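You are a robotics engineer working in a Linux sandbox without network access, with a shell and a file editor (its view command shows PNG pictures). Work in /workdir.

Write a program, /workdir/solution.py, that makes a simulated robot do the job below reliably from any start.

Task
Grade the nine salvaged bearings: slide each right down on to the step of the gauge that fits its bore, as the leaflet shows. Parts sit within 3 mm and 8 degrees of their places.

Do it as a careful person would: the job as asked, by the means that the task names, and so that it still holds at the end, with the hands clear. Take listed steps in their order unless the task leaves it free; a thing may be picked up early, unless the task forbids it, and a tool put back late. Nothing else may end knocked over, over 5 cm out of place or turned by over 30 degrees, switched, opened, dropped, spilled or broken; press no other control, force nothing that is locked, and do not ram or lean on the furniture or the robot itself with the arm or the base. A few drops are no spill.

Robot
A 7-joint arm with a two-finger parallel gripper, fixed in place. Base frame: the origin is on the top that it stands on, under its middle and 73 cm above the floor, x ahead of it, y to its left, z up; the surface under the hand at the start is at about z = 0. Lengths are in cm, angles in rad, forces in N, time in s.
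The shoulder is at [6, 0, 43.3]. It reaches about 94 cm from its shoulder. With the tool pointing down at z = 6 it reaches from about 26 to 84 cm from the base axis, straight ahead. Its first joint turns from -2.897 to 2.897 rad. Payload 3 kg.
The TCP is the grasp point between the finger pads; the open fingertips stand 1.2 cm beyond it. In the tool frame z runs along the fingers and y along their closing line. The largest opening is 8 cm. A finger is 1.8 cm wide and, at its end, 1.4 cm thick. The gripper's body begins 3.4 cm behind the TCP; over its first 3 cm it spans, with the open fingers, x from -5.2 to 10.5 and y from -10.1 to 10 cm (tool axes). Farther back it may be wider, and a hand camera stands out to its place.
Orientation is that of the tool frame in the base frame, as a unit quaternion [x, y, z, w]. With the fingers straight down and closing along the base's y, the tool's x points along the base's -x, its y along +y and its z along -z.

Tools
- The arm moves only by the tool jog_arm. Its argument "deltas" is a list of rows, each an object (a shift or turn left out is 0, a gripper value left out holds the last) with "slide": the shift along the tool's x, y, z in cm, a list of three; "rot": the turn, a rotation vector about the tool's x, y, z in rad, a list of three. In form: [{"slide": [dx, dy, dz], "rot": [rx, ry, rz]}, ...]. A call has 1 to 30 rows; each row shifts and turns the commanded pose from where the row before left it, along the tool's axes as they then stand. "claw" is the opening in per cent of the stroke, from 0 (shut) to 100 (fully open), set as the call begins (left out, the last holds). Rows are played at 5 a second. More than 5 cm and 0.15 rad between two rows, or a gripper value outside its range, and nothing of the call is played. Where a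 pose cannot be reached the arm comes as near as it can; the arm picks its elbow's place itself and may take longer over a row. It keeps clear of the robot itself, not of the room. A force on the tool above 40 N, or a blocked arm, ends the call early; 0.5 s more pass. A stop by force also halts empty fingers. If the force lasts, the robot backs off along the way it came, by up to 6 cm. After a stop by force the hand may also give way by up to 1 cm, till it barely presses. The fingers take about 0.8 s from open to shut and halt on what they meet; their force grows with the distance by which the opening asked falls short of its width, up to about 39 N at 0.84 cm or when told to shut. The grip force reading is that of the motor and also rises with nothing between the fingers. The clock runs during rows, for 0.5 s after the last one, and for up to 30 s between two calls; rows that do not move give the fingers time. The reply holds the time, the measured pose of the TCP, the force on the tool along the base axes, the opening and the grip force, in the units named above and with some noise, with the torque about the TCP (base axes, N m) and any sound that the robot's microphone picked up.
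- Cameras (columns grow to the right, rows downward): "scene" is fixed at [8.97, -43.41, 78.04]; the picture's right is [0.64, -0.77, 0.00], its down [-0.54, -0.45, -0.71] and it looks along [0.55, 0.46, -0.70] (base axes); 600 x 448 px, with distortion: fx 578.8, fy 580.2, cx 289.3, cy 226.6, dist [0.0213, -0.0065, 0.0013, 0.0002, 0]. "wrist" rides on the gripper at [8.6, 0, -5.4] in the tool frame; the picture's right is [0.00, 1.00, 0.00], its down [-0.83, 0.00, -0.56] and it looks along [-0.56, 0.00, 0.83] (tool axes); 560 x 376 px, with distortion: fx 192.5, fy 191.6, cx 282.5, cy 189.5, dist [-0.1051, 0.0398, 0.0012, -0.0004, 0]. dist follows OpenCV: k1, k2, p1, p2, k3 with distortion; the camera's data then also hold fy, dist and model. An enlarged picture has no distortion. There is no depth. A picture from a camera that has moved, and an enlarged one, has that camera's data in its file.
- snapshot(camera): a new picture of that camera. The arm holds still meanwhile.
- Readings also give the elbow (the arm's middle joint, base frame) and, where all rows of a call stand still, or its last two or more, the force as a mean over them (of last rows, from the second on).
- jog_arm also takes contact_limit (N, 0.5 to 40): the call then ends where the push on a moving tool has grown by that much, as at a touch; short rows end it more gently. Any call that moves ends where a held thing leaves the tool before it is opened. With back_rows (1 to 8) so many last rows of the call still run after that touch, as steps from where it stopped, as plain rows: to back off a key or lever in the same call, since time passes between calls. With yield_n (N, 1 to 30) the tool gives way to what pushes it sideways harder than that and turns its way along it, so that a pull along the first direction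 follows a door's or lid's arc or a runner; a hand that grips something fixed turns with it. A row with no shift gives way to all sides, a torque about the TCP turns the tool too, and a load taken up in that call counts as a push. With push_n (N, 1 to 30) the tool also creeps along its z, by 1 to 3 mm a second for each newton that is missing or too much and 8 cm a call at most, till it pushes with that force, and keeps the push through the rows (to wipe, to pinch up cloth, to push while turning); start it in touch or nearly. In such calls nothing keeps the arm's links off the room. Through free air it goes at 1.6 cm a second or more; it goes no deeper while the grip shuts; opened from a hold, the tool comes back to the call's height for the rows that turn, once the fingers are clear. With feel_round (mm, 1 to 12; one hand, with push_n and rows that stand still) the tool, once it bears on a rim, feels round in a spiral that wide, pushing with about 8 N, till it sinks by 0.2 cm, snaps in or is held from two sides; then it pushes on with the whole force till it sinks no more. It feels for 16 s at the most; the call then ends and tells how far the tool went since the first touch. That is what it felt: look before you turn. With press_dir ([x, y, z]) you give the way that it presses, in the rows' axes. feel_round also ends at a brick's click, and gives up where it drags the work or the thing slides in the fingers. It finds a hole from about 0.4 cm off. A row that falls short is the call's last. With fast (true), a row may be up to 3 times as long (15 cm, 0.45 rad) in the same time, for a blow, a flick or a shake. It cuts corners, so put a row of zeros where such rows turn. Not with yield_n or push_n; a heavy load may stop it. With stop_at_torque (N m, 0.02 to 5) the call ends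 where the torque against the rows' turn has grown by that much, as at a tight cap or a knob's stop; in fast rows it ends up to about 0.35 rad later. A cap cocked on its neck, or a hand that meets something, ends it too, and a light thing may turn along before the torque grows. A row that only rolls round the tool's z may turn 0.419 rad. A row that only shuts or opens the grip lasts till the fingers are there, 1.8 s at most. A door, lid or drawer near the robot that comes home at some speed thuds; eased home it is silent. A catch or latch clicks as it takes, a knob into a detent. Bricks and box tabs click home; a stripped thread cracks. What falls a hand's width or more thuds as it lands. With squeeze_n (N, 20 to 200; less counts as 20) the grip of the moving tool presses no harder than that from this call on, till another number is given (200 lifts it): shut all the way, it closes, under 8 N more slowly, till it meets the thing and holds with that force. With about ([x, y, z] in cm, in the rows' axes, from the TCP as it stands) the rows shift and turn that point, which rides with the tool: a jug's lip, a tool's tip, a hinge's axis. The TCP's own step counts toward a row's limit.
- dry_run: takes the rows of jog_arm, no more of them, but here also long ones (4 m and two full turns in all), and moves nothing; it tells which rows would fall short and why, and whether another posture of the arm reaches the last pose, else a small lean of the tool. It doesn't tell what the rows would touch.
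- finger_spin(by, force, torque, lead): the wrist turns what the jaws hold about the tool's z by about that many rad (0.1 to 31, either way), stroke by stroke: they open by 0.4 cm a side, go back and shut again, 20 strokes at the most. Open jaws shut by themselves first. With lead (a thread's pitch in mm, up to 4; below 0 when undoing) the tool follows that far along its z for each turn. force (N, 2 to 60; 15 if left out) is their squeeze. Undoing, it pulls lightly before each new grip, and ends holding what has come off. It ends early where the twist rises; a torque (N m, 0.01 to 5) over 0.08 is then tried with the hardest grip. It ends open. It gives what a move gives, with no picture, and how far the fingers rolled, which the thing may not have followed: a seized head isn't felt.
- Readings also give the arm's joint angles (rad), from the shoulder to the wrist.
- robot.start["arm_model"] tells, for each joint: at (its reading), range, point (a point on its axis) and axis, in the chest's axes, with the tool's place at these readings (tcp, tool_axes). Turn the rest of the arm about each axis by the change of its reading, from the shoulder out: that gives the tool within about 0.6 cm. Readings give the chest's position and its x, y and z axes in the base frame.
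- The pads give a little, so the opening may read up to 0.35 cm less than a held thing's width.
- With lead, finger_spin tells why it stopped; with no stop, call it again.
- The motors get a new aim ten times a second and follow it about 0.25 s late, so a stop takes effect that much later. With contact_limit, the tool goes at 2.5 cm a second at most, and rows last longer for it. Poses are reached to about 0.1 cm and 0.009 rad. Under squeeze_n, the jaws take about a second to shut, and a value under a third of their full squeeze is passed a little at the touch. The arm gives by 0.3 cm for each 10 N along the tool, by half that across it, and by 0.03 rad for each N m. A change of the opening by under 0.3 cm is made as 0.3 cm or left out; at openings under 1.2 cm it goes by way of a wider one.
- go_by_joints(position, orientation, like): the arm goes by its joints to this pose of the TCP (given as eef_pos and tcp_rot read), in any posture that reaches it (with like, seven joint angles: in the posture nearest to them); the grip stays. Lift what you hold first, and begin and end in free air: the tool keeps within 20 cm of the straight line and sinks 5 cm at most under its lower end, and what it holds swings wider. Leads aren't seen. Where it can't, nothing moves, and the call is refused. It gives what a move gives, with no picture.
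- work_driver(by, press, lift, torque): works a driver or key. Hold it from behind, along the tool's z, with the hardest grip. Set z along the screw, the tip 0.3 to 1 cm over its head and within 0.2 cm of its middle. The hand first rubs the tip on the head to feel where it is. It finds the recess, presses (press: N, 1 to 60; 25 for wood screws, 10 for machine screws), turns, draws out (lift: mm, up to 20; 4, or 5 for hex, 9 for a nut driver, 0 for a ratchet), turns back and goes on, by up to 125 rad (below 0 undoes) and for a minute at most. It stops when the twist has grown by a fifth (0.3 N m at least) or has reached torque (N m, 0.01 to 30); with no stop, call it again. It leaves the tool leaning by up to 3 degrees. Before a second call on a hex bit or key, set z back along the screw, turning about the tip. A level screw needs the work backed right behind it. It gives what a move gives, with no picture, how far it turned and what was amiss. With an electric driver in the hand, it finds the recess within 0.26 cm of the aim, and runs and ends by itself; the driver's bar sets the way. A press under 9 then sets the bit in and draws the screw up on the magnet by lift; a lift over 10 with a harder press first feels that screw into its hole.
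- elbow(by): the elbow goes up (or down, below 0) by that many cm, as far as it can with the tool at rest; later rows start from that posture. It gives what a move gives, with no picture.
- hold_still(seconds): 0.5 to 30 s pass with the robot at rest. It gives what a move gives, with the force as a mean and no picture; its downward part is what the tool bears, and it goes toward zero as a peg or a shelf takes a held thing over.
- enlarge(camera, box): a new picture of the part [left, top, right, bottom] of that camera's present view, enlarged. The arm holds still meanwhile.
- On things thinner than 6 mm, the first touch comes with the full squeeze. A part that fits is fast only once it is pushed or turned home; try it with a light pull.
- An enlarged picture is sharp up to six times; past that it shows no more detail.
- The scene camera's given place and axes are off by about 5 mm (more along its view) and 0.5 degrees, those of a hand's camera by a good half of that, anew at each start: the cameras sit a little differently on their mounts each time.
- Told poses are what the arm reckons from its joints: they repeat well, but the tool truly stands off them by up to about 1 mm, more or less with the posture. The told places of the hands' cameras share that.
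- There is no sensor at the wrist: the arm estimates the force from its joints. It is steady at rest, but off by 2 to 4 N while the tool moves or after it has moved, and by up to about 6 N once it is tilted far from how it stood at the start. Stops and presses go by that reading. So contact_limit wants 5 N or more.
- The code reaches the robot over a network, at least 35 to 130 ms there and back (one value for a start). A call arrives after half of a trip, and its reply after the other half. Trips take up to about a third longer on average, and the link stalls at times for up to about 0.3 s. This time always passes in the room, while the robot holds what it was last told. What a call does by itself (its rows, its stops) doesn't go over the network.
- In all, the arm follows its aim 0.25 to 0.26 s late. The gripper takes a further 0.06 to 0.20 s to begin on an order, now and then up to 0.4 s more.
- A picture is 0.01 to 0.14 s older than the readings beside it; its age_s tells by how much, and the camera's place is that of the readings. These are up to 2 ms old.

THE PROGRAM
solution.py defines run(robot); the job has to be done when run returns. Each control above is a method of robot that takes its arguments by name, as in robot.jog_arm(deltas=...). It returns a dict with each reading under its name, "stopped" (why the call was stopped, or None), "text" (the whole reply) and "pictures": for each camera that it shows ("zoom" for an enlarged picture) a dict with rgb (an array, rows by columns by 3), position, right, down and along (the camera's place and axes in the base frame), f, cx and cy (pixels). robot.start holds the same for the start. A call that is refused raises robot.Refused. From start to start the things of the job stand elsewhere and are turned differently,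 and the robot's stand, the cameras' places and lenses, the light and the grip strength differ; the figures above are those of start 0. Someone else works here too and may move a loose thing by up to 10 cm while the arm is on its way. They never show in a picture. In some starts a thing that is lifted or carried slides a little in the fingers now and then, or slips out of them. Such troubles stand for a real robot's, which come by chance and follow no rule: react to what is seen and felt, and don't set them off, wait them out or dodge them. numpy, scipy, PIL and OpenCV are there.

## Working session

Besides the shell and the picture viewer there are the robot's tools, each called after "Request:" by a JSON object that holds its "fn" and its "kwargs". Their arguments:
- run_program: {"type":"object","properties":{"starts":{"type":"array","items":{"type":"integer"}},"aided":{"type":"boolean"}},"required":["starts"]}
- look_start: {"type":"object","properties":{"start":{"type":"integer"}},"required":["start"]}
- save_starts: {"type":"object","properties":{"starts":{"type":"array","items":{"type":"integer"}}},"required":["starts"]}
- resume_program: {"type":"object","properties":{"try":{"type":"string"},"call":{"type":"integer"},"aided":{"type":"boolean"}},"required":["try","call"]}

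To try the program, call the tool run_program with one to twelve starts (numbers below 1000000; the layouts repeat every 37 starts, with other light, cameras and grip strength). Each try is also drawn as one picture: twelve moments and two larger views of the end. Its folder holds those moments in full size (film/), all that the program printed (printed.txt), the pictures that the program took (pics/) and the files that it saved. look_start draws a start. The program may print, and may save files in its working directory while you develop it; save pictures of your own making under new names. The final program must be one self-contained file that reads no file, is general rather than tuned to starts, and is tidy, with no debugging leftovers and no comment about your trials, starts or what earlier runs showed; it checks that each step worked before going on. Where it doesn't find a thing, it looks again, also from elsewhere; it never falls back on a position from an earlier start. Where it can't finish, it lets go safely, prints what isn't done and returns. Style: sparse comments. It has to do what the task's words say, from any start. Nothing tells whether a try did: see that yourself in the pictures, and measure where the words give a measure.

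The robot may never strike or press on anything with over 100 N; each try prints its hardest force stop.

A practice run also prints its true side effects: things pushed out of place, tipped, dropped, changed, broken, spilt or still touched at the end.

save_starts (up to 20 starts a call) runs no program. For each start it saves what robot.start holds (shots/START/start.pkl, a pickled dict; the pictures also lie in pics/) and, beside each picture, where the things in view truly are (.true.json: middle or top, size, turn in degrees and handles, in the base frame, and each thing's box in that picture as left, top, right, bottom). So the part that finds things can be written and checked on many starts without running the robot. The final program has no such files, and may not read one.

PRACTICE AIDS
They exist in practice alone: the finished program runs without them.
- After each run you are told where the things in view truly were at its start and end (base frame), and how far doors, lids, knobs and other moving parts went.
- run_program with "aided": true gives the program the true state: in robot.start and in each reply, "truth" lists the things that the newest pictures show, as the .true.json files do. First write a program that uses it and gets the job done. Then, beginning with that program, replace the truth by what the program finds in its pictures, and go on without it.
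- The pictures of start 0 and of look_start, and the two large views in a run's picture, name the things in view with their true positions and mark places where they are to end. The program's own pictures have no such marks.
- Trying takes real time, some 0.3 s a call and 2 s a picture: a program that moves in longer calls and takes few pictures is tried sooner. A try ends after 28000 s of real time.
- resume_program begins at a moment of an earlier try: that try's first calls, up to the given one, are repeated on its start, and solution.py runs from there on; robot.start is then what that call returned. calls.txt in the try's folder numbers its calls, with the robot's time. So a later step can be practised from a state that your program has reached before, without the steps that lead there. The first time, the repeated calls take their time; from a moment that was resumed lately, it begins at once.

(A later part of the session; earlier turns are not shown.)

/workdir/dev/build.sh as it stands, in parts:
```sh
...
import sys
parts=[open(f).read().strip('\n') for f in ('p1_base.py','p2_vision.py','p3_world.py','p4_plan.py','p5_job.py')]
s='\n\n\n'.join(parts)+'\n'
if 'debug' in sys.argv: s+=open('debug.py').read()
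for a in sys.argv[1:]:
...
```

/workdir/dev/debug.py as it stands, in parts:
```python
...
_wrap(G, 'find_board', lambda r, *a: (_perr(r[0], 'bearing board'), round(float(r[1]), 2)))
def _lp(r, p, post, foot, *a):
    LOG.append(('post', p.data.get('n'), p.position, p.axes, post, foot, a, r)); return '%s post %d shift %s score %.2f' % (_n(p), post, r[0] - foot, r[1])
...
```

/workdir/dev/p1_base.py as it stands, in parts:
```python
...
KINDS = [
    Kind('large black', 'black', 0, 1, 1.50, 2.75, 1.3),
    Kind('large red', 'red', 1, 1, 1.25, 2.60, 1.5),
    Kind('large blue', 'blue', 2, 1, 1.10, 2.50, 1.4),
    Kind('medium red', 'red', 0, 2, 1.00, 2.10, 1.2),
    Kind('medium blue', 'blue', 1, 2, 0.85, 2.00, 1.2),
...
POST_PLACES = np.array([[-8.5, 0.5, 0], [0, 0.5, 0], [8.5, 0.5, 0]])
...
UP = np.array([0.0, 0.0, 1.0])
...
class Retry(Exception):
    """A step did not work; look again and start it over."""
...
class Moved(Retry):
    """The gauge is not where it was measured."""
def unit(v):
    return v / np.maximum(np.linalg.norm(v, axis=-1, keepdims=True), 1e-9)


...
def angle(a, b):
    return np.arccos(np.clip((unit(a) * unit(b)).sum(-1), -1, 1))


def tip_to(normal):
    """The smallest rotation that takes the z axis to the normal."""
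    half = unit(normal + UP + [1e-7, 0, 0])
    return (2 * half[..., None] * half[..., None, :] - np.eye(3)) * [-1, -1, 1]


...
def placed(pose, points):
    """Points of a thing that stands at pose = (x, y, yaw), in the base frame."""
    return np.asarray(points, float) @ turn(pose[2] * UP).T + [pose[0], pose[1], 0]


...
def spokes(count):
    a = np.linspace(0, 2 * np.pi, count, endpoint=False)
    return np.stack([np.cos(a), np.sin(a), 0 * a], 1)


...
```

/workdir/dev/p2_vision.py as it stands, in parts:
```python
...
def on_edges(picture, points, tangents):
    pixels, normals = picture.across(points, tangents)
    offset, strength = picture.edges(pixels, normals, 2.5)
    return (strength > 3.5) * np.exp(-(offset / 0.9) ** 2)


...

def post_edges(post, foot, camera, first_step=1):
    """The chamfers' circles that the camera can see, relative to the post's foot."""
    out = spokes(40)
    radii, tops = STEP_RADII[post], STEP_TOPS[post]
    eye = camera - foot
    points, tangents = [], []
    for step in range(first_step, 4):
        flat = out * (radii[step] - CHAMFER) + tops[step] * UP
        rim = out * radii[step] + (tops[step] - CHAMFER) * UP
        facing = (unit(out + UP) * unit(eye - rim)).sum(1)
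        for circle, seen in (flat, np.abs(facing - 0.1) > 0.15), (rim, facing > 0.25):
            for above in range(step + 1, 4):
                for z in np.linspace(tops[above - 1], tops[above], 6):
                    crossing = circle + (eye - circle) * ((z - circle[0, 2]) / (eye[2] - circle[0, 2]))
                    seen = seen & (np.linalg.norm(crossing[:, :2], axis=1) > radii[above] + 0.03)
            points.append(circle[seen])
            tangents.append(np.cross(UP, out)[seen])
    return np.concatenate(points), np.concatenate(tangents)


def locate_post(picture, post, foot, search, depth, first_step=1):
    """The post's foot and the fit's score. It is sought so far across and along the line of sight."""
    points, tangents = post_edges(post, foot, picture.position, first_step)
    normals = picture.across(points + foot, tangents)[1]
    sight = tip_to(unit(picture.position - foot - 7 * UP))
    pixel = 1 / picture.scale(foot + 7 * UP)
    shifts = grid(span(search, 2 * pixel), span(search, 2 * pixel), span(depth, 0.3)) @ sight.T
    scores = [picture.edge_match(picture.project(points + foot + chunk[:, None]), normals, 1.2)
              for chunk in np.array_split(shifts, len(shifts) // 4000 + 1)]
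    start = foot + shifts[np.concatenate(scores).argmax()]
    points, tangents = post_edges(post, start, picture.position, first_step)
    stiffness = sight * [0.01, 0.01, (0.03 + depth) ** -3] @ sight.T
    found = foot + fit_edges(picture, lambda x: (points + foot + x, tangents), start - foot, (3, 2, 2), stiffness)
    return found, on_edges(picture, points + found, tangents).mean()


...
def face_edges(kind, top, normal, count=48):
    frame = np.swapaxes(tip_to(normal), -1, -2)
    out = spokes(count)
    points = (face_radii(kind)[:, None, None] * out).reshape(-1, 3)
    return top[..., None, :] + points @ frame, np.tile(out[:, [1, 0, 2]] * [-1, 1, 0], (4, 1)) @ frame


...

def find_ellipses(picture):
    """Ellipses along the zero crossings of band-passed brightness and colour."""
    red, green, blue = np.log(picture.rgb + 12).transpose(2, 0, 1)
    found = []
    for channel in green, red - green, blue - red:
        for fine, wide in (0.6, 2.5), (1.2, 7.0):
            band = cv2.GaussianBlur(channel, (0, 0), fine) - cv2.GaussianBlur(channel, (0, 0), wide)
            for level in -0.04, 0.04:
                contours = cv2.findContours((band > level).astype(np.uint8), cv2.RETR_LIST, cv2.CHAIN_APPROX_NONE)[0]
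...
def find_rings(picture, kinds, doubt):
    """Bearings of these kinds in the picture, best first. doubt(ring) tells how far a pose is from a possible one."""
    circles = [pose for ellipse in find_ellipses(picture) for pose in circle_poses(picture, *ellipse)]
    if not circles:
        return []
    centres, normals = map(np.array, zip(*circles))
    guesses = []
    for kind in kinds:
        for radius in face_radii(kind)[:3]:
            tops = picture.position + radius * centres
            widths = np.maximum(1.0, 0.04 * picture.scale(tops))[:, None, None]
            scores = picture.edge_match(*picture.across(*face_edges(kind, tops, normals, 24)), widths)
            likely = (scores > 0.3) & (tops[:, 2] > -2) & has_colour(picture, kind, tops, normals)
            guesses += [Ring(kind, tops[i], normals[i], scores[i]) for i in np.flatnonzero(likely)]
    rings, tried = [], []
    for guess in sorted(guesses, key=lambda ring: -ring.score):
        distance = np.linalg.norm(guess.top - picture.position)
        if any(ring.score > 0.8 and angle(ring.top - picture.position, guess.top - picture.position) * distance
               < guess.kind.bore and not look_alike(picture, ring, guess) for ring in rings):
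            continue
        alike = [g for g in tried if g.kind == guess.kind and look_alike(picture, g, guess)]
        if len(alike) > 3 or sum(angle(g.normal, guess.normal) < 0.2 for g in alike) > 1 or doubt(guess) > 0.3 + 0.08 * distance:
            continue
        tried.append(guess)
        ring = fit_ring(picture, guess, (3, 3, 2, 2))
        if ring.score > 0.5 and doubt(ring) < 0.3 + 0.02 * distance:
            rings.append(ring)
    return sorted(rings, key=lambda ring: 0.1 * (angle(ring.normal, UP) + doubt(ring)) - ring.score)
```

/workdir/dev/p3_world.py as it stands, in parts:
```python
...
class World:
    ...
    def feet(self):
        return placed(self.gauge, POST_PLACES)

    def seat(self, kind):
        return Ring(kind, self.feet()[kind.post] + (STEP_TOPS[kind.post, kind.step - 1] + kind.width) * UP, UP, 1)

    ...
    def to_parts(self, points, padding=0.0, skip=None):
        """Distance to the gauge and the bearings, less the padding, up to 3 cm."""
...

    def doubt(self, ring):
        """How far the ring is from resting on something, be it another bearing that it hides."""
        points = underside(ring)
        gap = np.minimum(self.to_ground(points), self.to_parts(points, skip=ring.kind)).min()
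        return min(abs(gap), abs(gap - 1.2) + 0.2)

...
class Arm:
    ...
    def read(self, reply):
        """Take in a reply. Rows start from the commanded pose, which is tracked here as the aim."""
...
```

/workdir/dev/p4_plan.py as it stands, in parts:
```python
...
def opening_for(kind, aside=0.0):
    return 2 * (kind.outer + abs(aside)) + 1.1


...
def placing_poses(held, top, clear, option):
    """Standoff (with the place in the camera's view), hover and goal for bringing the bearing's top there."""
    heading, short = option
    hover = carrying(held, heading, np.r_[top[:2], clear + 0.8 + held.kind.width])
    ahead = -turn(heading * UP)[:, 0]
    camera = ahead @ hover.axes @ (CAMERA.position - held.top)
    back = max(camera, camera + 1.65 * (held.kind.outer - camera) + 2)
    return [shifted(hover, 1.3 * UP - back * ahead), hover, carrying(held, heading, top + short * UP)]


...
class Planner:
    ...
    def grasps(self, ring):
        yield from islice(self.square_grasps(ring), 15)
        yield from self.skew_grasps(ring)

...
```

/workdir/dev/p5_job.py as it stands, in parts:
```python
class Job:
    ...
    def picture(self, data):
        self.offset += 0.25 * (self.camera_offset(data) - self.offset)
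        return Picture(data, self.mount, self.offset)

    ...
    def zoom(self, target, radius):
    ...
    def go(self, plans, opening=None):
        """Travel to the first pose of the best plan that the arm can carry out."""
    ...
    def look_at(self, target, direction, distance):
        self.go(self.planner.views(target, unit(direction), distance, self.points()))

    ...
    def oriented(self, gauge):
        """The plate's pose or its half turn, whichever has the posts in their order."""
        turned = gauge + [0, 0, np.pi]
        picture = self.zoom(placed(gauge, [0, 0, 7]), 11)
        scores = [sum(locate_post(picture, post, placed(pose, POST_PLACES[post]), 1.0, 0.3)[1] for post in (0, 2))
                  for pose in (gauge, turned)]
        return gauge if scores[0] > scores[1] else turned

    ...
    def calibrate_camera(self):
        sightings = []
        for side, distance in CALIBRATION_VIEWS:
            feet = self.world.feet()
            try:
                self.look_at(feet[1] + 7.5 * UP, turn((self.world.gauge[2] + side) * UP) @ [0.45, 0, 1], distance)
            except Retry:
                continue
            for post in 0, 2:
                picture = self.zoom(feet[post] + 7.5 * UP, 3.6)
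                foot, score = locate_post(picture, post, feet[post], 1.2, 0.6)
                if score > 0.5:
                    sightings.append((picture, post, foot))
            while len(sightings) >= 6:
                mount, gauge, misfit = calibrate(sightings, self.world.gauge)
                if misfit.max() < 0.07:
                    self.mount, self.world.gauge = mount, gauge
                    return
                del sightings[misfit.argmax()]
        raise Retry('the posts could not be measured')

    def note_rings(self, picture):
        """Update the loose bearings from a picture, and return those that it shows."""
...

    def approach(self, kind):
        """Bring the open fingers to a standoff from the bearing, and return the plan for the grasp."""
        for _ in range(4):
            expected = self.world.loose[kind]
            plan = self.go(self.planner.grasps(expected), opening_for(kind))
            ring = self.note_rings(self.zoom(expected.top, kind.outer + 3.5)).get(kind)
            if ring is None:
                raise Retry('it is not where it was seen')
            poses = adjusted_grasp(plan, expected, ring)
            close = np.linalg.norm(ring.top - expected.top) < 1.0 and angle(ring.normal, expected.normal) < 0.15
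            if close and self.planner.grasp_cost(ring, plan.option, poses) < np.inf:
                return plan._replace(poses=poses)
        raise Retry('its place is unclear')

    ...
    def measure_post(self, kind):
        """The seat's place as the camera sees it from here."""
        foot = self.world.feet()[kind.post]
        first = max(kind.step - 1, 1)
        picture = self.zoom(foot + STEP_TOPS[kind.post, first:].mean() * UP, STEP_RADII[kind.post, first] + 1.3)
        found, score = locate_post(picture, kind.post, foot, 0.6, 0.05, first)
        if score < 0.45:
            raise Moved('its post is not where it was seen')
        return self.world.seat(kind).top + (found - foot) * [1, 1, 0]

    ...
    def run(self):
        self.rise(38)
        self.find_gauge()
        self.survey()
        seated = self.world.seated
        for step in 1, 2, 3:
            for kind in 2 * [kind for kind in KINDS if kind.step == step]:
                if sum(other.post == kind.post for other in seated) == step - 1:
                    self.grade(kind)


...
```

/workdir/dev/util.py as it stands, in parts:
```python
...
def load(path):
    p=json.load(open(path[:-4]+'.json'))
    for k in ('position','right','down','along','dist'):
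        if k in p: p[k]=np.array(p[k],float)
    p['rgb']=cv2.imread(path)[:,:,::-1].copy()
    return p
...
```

```bash
cd /workdir/dev; python - <<'E'
import re
def sub(f,a,b,n=1):
    s=open(f).read(); assert s.count(a)==n,(f,a,s.count(a)); open(f,'w').write(s.replace(a,b))
v='p2_vision.py'
sub(v,'''def post_edges(post, foot, camera, first_step=1):
    """The chamfers' circles that the camera can see, relative to the post's foot."""''','''def post_edges(post, foot, camera, load=0):
    """The chamfers' circles that the camera can see with so many bearings on the post, relative to its foot."""''')
sub(v,'for step in range(first_step, 4):','for step in range(max(load, 1), 4):')
sub(v,'def locate_post(picture, post, foot, search, depth, first_step=1):','def locate_post(picture, post, load, foot, search, depth):')
sub(v,'picture.position, first_step)','picture.position, load)',2)
sub(v,'''def find_ellipses(picture):''','''def wall_match(picture, ring):
    """How much of the ring's lower rim shows where it should; this tells a lean from its mirror image."""
    out = spokes(48) @ tip_to(ring.normal).T
    rim = ring.top - (ring.kind.width - 0.06) * ring.normal + ring.kind.outer * out
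    facing = (out * unit(picture.position - rim)).sum(1) > 0.15
    return 2 * (on_edges(picture, rim, np.cross(ring.normal, out)) * facing).mean()


def find_ellipses(picture):''')
sub(v,'''    return sorted(rings, key=lambda ring: 0.1 * (angle(ring.normal, UP) + doubt(ring)) - ring.score)''',
'''    return sorted(rings, key=lambda ring: angle(ring.normal, UP) + doubt(ring) - 10 * ring.score - 2 * wall_match(picture, ring))''')
w='p3_world.py'
sub(w,'''    def seat(self, kind):''','''    def load(self, post):
        return sum(kind.post == post for kind in self.seated)

    def seat(self, kind):''')
sub(w,'''    def doubt(self, ring):''','''    def open_side(self, ring):
        """The direction from which the ring's face is seen best."""
        sides = unit(UP + np.concatenate([slant * spokes(12) for slant in (0.2, 0.6, 1.0)]))
        face = face_edges(ring.kind, ring.top, ring.normal, 8)[0]
        rays = face[:, None, None] + np.linspace(0.5, 10, 20)[:, None, None] * sides
        covered = (self.to_parts(rays, skip=ring.kind) < 0).any(1).mean(0)
        return sides[np.argmin(3 * covered + angle(sides, ring.normal + UP))]

    def doubt(self, ring):''')
p='p4_plan.py'
sub(p,'back = max(camera, camera + 1.65','back = max(min(camera, 6.5), camera + 1.65')
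j='p5_job.py'
sub(j,'''        scores = [sum(locate_post(picture, post, placed(pose, POST_PLACES[post]), 1.0, 0.3)[1] for post in (0, 2))
                  for pose in (gauge, turned)]''','''        scores = [sum(locate_post(picture, post, self.world.load(post), placed(pose, POST_PLACES[post]), 1.0, 0.3)[1]
                      for post in (0, 2)) for pose in (gauge, turned)]''')
sub(j,'locate_post(picture, post, feet[post], 1.2, 0.6)','locate_post(picture, post, self.world.load(post), feet[post], 1.2, 0.6)')
sub(j,'while len(sightings) >= 6:','while all(sum(seen == post for _, seen, _ in sightings) >= 3 for post in (0, 2)):')
sub(j,'locate_post(picture, kind.post, foot, 0.6, 0.05, first)','locate_post(picture, kind.post, kind.step - 1, foot, 0.6, 0.05)')
sub(j,'''        seated = self.world.seated
        for step in 1, 2, 3:''','''        for step in 1, 2, 3:''')
sub(j,'if sum(other.post == kind.post for other in seated) == step - 1:','if self.world.load(kind.post) == step - 1:')
sub(j,'''    def approach(self, kind):
        """Bring the open fingers to a standoff from the bearing, and return the plan for the grasp."""
        for _ in range(4):
            expected = self.world.loose[kind]
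            plan = self.go(self.planner.grasps(expected), opening_for(kind))
            ring = self.note_rings(self.zoom(expected.top, kind.outer + 3.5)).get(kind)
            if ring is None:
                raise Retry('it is not where it was seen')
''','''    def sight(self, ring):
        return self.note_rings(self.zoom(ring.top, ring.kind.outer + 3.5)).get(ring.kind)

    def approach(self, kind):
        """Bring the open fingers to a standoff from the bearing, and return the plan for the grasp."""
        inspected = False
        for _ in range(5):
            expected = self.world.loose[kind]
            plan = self.go(self.planner.grasps(expected), opening_for(kind))
            ring = self.sight(expected)
            if ring is None and inspected:
                return plan
            if ring is None:
                # The gauge may hide it from the standoff.
                self.look_at(expected.top, self.world.open_side(expected), 18)
                inspected = self.sight(expected) is not None
                if not inspected:
                    raise Retry('it is not where it was seen')
                continue
''')
s=open('debug.py').read()
s=s.replace("def _lp(r, p, post, foot, *a):","def _lp(r, p, post, load, foot, *a):")
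open('debug.py','w').write(s)
E
cat > x_moved.py <<'E'

_mp = Job.measure_post
_moved = set()
def measure_post(self, kind):
    pick = KINDS[[2, 4, 6, 8, 7][int(abs(self.world.gauge[2]) * 1e4) % 5]] if not _moved else None
    if kind == pick:
        _moved.add(kind)
        raise Moved('NOTE injected Moved')
    return _mp(self, kind)
Job.measure_post = measure_post
E
./build.sh debug x_drop.py x_moved.py; grep -n "first_step\|locate_post" p*.py t_*.py | cut -c1-160
```

```text
1457 lines
p2_vision.py:183:def locate_post(picture, post, load, foot, search, depth):
p5_job.py:87:        scores = [sum(locate_post(picture, post, self.world.load(post), placed(pose, POST_PLACES[post]), 1.0, 0.3)[1]
p5_job.py:119:                foot, score = locate_post(picture, post, self.world.load(post), feet[post], 1.2, 0.6)
p5_job.py:251:        found, score = locate_post(picture, kind.post, kind.step - 1, foot, 0.6, 0.05)
```

Request:
{"fn": "run_program", "kwargs": {"starts": [54,60,73,39,41,43,45,47,48,49], "aided": true}}

```text
start 54: the program ran to its end; ended at 1564 s after 797 calls; force stops 0; side effects: none; picture: runs/020_start54/film.png
truly, at the start (base frame, cm): large black bearing middle [14.5, 65.9, 1.9], turned 23.0 degrees; medium red bearing middle [30.1, 74.6, 1.8], turned 177.0 degrees; small blue bearing middle [40.1, 32.5, 1.4], turned 164.0 degrees; large red bearing middle [29.8, 20.9, 2.0], turned -115.0 degrees; medium blue bearing middle [13.9, 30.3, 1.8], turned -94.0 degrees; small black bearing middle [30.1, 66.0, 1.7], turned -69.0 degrees; large blue bearing middle [38.0, 71.5, 1.9], turned -13.0 degrees; medium black bearing middle [21.9, 26.3, 1.8], turned -24.0 degrees; small red bearing middle [33.8, 29.6, 1.6], turned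 21.0 degrees; leaflet middle [-3.0, 43.7, 13.3], turned 96.0 degrees; bearing gauge middle [23.5, 48.0, 5.3], turned 90.0 degrees; bearing board middle [25.0, 48.0, 0.6], turned 90.0 degrees
truly, at the end (base frame, cm): large black bearing middle [23.0, 39.5, 4.3], turned 50.0 degrees; medium red bearing middle [23.0, 39.5, 6.2], turned -100.0 degrees; small blue bearing middle [23.0, 39.5, 8.0], turned 18.0 degrees; large red bearing middle [23.0, 48.0, 4.4], turned 72.0 degrees; medium blue bearing middle [23.0, 48.0, 6.4], turned -78.0 degrees; small black bearing middle [23.0, 48.0, 8.2], turned -84.0 degrees; large blue bearing middle [23.0, 56.5, 4.3], turned 78.0 degrees; medium black bearing middle [23.0, 56.5, 6.3], turned -94.0 degrees; bearing board middle [25.0, 48.0, 0.6], turned 90.0 degrees; bearing gauge middle [23.5, 48.0, 5.3], turned 90.0 degrees

start 60: the program ran to its end; ended at 929 s after 458 calls; force stops 0; side effects: none; picture: runs/020_start60/film.png
truly, at the start (base frame, cm): large black bearing middle [45.2, 63.6, 1.9], turned 45.0 degrees; medium red bearing middle [53.1, 66.8, 1.8], turned 88.0 degrees; small blue bearing middle [28.2, 24.4, 1.7], turned 121.0 degrees; large red bearing middle [18.9, 24.0, 2.0], turned -80.0 degrees; medium blue bearing middle [13.4, 38.8, 1.8], turned -159.0 degrees; small black bearing middle [58.4, 58.0, 1.7], turned -74.0 degrees; large blue bearing middle [64.2, 51.8, 1.9], turned -21.0 degrees; medium black bearing middle [10.5, 29.4, 1.8], turned 142.0 degrees; small red bearing middle [22.3, 32.2, 1.6], turned 131.0 degrees; bearing gauge middle [36.4, 45.6, 5.3], turned 45.0 degrees; bearing board middle [37.5, 44.6, 0.6], turned 45.0 degrees; leaflet middle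 [21.5, 70.0, 13.3], turned 45.0 degrees
truly, at the end (base frame, cm): large black bearing middle [30.0, 40.0, 4.3], turned -30.0 degrees; medium red bearing middle [30.0, 39.9, 6.2], turned -77.0 degrees; small blue bearing middle [30.0, 40.0, 8.0], turned 125.0 degrees; large red bearing middle [36.0, 46.0, 4.4], turned -8.0 degrees; medium blue bearing middle [36.1, 46.0, 6.4], turned 23.0 degrees; small black bearing middle [36.0, 46.0, 8.2], turned 48.0 degrees; large blue bearing middle [42.1, 52.0, 4.3], turned -63.0 degrees; medium black bearing middle [42.1, 52.0, 6.3], turned -105.0 degrees; small red bearing middle [42.0, 52.0, 7.9], turned 150.0 degrees; bearing gauge middle [36.4, 45.6, 5.3], turned 45.0 degrees; bearing board middle [37.5, 44.6, 0.6], turned 45.0 degrees; leaflet middle [21.5, 70.0, 13.3], turned 45.0 degrees

start 73: the program ran to its end; ended at 1360 s after 700 calls; force stops 0; side effects: bg on the floor; picture: runs/020_start73/film.png
truly, at the start (base frame, cm): large black bearing middle [72.4, 11.6, 1.9], turned -167.0 degrees; medium red bearing middle [86.9, -0.7, 0.6], turned -93.0 degrees; small blue bearing middle [32.5, -13.2, 1.7], turned 133.0 degrees; large red bearing middle [28.8, -5.4, 2.0], turned -101.0 degrees; medium blue bearing middle [34.3, 7.0, 1.8], turned -125.0 degrees; small black bearing middle [72.3, -3.3, 1.7], turned -134.0 degrees; large blue bearing middle [79.3, -11.3, 1.9], turned -94.0 degrees; medium black bearing middle [25.0, 4.0, 1.8], turned 84.0 degrees; small red bearing middle [35.0, -2.2, 1.6], turned 175.0 degrees; leaflet middle [47.3, 30.3, 13.3], turned -1.0 degrees; bearing gauge middle [53.0, 1.5, 5.3], turned 0.0 degrees; bearing board middle [53.0,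 0.0, 0.6], turned 0.0 degrees
truly, at the end (base frame, cm): large black bearing middle [44.5, 2.0, 4.3], turned 165.0 degrees; medium red bearing middle [44.5, 2.0, 6.2], turned -100.0 degrees; small blue bearing middle [44.5, 2.0, 8.0], turned -23.0 degrees; large red bearing middle [53.0, 2.0, 4.4], turned -180.0 degrees; medium blue bearing middle [53.0, 2.0, 6.4], turned -102.0 degrees; small black bearing middle [53.0, 2.0, 8.2], turned -149.0 degrees; large blue bearing middle [61.5, 2.0, 4.3], turned 162.0 degrees; medium black bearing middle [61.5, 2.0, 6.3], turned 68.0 degrees; small red bearing middle [114.3, -32.1, -72.6], turned -76.0 degrees; leaflet middle [47.3, 30.3, 13.3], turned -1.0 degrees

start 39: the program ran to its end; ended at 1580 s after 779 calls; force stops 1, the hardest at 40 N; side effects: bg on the floor; picture: runs/020_start39/film.png
truly, at the start (base frame, cm): large black bearing middle [82.0, 18.0, 1.9], turned 0.0 degrees; medium red bearing middle [86.7, 7.3, 1.8], turned -108.0 degrees; small blue bearing middle [41.6, -2.8, 1.7], turned -88.0 degrees; large red bearing middle [30.0, 16.1, 1.4], turned 76.0 degrees; medium blue bearing middle [41.5, 19.9, 1.8], turned 17.0 degrees; small black bearing middle [81.0, 9.0, 1.7], turned 0.0 degrees; large blue bearing middle [78.3, -5.2, 1.7], turned -138.0 degrees; medium black bearing middle [30.7, 24.0, 0.6], turned -143.0 degrees; small red bearing middle [38.1, 5.2, 1.6], turned 36.0 degrees; leaflet middle [69.7, 38.2, 13.3], turned -5.0 degrees
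truly, at the end (base frame, cm): large black bearing middle [54.5, 12.0, 4.3], turned 150.0 degrees; medium red bearing middle [54.5, 12.0, 6.2], turned -101.0 degrees; large red bearing middle [63.0, 12.0, 4.4], turned 27.0 degrees; medium blue bearing middle [63.0, 12.0, 6.4], turned 46.0 degrees; small black bearing middle [63.0, 12.0, 8.2], turned 172.0 degrees; large blue bearing middle [71.5, 12.0, 4.3], turned 169.0 degrees; medium black bearing middle [71.5, 12.0, 6.3], turned -169.0 degrees; small red bearing middle [50.9, 0.0, 1.6], turned 145.0 degrees

start 41: the program ran to its end; ended at 820 s after 386 calls; force stops 0; side effects: none; picture: runs/020_start41/film.png
truly, at the start (base frame, cm): large black bearing middle [72.7, 10.8, 1.9], turned -121.0 degrees; medium red bearing middle [77.8, 1.0, 1.8], turned -9.0 degrees; small blue bearing middle [36.4, -5.3, 1.7], turned 21.0 degrees; large red bearing middle [25.8, -0.5, 2.0], turned -10.0 degrees; medium blue bearing middle [37.2, 12.6, 1.8], turned -55.0 degrees; small black bearing middle [70.3, 0.2, 1.7], turned 27.0 degrees; large blue bearing middle [67.8, -15.0, 1.8], turned -29.0 degrees; medium black bearing middle [21.1, 8.9, 1.2], turned -90.0 degrees; small red bearing middle [35.7, 2.5, 1.6], turned -124.0 degrees; bearing gauge middle [53.0, 1.5, 5.3], turned 0.0 degrees; bearing board middle [53.0, 0.0, 0.6], turned 0.0 degrees
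truly, at the end (base frame, cm): large black bearing middle [44.5, 2.0, 4.3], turned -151.0 degrees; medium red bearing middle [44.5, 2.0, 6.2], turned 51.0 degrees; small blue bearing middle [44.5, 2.0, 8.0], turned 21.0 degrees; large red bearing middle [53.0, 2.0, 4.4], turned 48.0 degrees; medium blue bearing middle [53.0, 2.0, 6.4], turned -4.0 degrees; small black bearing middle [53.0, 2.0, 8.2], turned 66.0 degrees; large blue bearing middle [61.5, 2.0, 4.3], turned -36.0 degrees; medium black bearing middle [61.5, 2.0, 6.3], turned -5.0 degrees; small red bearing middle [61.5, 2.0, 7.9], turned 131.0 degrees; bearing gauge middle [53.0, 1.5, 5.3], turned 0.0 degrees; bearing board middle [53.0, 0.0, 0.6], turned 0.0 degrees; leaflet middle [62.3, 30.3, 13.3], turned 1.0 degrees

start 43: the program ran to its end; ended at 890 s after 426 calls; force stops 0; side effects: none; picture: runs/020_start43/film.png
truly, at the start (base frame, cm): large black bearing middle [67.2, -41.7, 1.9], turned -45.0 degrees; medium red bearing middle [71.9, -49.7, 1.8], turned 92.0 degrees; small blue bearing middle [25.7, -21.9, 1.7], turned -109.0 degrees; large red bearing middle [29.7, -15.6, 2.0], turned -45.0 degrees; medium blue bearing middle [41.0, -11.9, 1.8], turned -134.0 degrees; small black bearing middle [60.9, -48.3, 1.7], turned -66.0 degrees; large blue bearing middle [55.9, -58.5, 1.9], turned -166.0 degrees; medium black bearing middle [33.7, -6.9, 1.8], turned -145.0 degrees; small red bearing middle [36.6, -23.3, 1.6], turned -94.0 degrees; leaflet middle [73.5, -18.9, 13.3], turned -42.0 degrees
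truly, at the end (base frame, cm): large black bearing middle [43.5, -26.5, 4.3], turned -23.0 degrees; medium red bearing middle [43.5, -26.5, 6.2], turned 31.0 degrees; small blue bearing middle [43.5, -26.5, 8.0], turned -87.0 degrees; large red bearing middle [49.5, -32.5, 4.4], turned -32.0 degrees; medium blue bearing middle [49.5, -32.5, 6.4], turned -151.0 degrees; small black bearing middle [49.5, -32.5, 8.2], turned 24.0 degrees; large blue bearing middle [55.5, -38.5, 4.3], turned 121.0 degrees; medium black bearing middle [55.5, -38.5, 6.3], turned -127.0 degrees; small red bearing middle [55.5, -38.5, 7.9], turned -79.0 degrees; bearing gauge middle [49.1, -32.9, 5.3], turned -45.0 degrees; bearing board middle [48.1, -33.9, 0.6], turned -45.0 degrees; leaflet middle [73.5, -18.9, 13.3], turned -42.0 degrees

start 45: the program ran to its end; ended at 805 s after 390 calls; force stops 0; side effects: none; picture: runs/020_start45/film.png
truly, at the start (base frame, cm): large black bearing middle [76.9, 12.6, 1.9], turned -108.0 degrees; medium red bearing middle [79.5, -6.5, 1.8], turned -136.0 degrees; small blue bearing middle [31.1, -13.1, 1.7], turned 177.0 degrees; large red bearing middle [24.2, -5.5, 2.0], turned 36.0 degrees; medium blue bearing middle [32.8, 13.1, 1.8], turned 111.0 degrees; small black bearing middle [73.2, 1.2, 1.7], turned -73.0 degrees; large blue bearing middle [68.4, -15.2, 1.7], turned 134.0 degrees; medium black bearing middle [21.8, 8.4, 1.4], turned -123.0 degrees; small red bearing middle [32.9, 1.0, 1.6], turned 40.0 degrees; bearing gauge middle [53.0, 1.5, 5.3], turned 0.0 degrees; bearing board middle [53.0, 0.0, 0.6], turned 0.0 degrees; leaflet middle [53.6, 30.6, 13.3], turned 2.0 degrees
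truly, at the end (base frame, cm): large black bearing middle [44.5, 2.0, 4.3], turned -107.0 degrees; medium red bearing middle [44.5, 2.0, 6.2], turned 118.0 degrees; small blue bearing middle [44.5, 2.0, 8.0], turned -155.0 degrees; large red bearing middle [53.0, 2.0, 4.4], turned -70.0 degrees; medium blue bearing middle [53.0, 2.0, 6.4], turned 51.0 degrees; small black bearing middle [53.0, 2.0, 8.2], turned -77.0 degrees; large blue bearing middle [61.5, 2.0, 4.3], turned 42.0 degrees; medium black bearing middle [61.5, 2.0, 6.3], turned 82.0 degrees; small red bearing middle [61.5, 2.0, 7.9], turned 38.0 degrees; bearing gauge middle [53.0, 1.5, 5.3], turned 0.0 degrees; bearing board middle [53.0, 0.0, 0.6], turned 0.0 degrees; leaflet middle [53.6, 30.6, 13.3], turned 2.0 degrees

start 47: the program ran to its end; ended at 855 s after 440 calls; force stops 0; side effects: none; picture: runs/020_start47/film.png
truly, at the start (base frame, cm): large black bearing middle [81.4, 13.8, 1.9], turned 89.0 degrees; medium red bearing middle [85.5, 1.7, 1.8], turned -116.0 degrees; small blue bearing middle [38.2, -5.5, 1.7], turned -123.0 degrees; large red bearing middle [24.5, 11.2, 0.8], turned 174.0 degrees; medium blue bearing middle [39.5, 13.5, 1.8], turned 0.0 degrees; small black bearing middle [75.4, -0.7, 1.7], turned -147.0 degrees; large blue bearing middle [79.7, -8.4, 1.9], turned 107.0 degrees; medium black bearing middle [32.3, 15.9, 1.8], turned 118.0 degrees; small red bearing middle [33.8, 2.1, 1.6], turned -56.0 degrees
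truly, at the end (base frame, cm): large black bearing middle [49.5, 7.0, 4.3], turned 41.0 degrees; medium red bearing middle [49.5, 7.0, 6.2], turned -169.0 degrees; small blue bearing middle [49.5, 7.0, 8.0], turned -30.0 degrees; large red bearing middle [58.0, 7.0, 4.4], turned -141.0 degrees; medium blue bearing middle [58.0, 7.0, 6.4], turned -85.0 degrees; small black bearing middle [58.0, 7.0, 8.2], turned 22.0 degrees; large blue bearing middle [66.5, 7.0, 4.3], turned 62.0 degrees; medium black bearing middle [66.5, 7.0, 6.3], turned 161.0 degrees; small red bearing middle [66.5, 7.0, 7.9], turned 42.0 degrees; bearing gauge middle [58.0, 6.5, 5.3], turned 0.0 degrees; bearing board middle [58.0, 5.0, 0.6], turned 0.0 degrees; leaflet middle [60.5, 36.8, 13.3], turned 14.0 degrees

start 48: the program ran to its end; ended at 714 s after 376 calls; force stops 0; side effects: none; picture: runs/020_start48/film.png
truly, at the start (base frame, cm): large black bearing middle [63.4, -37.1, 1.9], turned -94.0 degrees; medium red bearing middle [67.7, -46.4, 1.8], turned -86.0 degrees; small blue bearing middle [18.1, -22.9, 1.7], turned -146.0 degrees; large red bearing middle [28.7, -6.9, 2.0], turned 99.0 degrees; medium blue bearing middle [37.5, -11.3, 1.8], turned -45.0 degrees; small black bearing middle [56.6, -43.8, 1.7], turned -45.0 degrees; large blue bearing middle [55.6, -52.6, 1.9], turned 12.0 degrees; medium black bearing middle [29.7, 2.3, 0.6], turned -53.0 degrees; small red bearing middle [31.7, -14.1, 1.6], turned -134.0 degrees; leaflet middle [66.8, -9.0, 13.3], turned -57.0 degrees; bearing gauge middle [45.6, -29.3, 5.3], turned -45.0 degrees; bearing board middle [44.5, -30.4, 0.6], turned -45.0 degrees
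truly, at the end (base frame, cm): large black bearing middle [39.9, -23.0, 4.3], turned -139.0 degrees; medium red bearing middle [39.9, -23.0, 6.2], turned 169.0 degrees; small blue bearing middle [40.0, -23.0, 8.0], turned 118.0 degrees; large red bearing middle [46.0, -29.0, 4.4], turned 130.0 degrees; medium blue bearing middle [46.0, -29.0, 6.4], turned -15.0 degrees; small black bearing middle [46.0, -29.0, 8.2], turned -93.0 degrees; large blue bearing middle [52.0, -35.0, 4.3], turned -48.0 degrees; medium black bearing middle [52.0, -35.0, 6.3], turned 44.0 degrees; small red bearing middle [52.0, -35.0, 7.9], turned -149.0 degrees; bearing gauge middle [45.6, -29.4, 5.3], turned -45.0 degrees; bearing board middle [44.5, -30.4, 0.6], turned -45.0 degrees; leaflet middle [66.8, -9.0, 13.3], turned -57.0 degrees

start 49: the program ran to its end; ended at 1152 s after 479 calls; force stops 0; side effects: none; picture: runs/020_start49/film.png
truly, at the start (base frame, cm): large black bearing middle [70.6, 11.1, 1.9], turned -155.0 degrees; medium red bearing middle [79.1, 1.9, 1.8], turned -119.0 degrees; small blue bearing middle [33.3, -12.7, 1.7], turned 101.0 degrees; large red bearing middle [25.1, -7.1, 2.0], turned 58.0 degrees; medium blue bearing middle [34.5, 8.5, 1.8], turned 0.0 degrees; small black bearing middle [69.8, -1.0, 1.7], turned -165.0 degrees; large blue bearing middle [72.9, -14.2, 1.9], turned 165.0 degrees; medium black bearing middle [23.3, 9.6, 1.8], turned -132.0 degrees; small red bearing middle [37.6, 2.9, 1.6], turned 98.0 degrees; bearing gauge middle [53.0, 1.5, 5.3], turned 0.0 degrees; leaflet middle [55.1, 29.0, 13.3], turned 3.0 degrees; bearing board middle [53.0, 0.0, 0.6], turned 0.0 degrees
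truly, at the end (base frame, cm): large black bearing middle [44.5, 2.0, 4.3], turned -135.0 degrees; medium red bearing middle [44.5, 2.0, 6.2], turned -139.0 degrees; small blue bearing middle [44.5, 2.0, 8.0], turned 145.0 degrees; large red bearing middle [53.0, 2.0, 4.4], turned -91.0 degrees; medium blue bearing middle [53.0, 2.0, 6.4], turned 79.0 degrees; small black bearing middle [53.0, 2.0, 8.2], turned -180.0 degrees; large blue bearing middle [61.5, 2.0, 4.3], turned 119.0 degrees; medium black bearing middle [61.5, 2.0, 6.3], turned -155.0 degrees; small red bearing middle [67.3, 18.7, 0.4], turned 87.0 degrees; leaflet middle [55.1, 29.0, 13.3], turned 3.0 degrees; bearing gauge middle [53.0, 1.5, 5.3], turned 0.0 degrees; bearing board middle [53.0, 0.0, 0.6], turned 0.0 degrees
```

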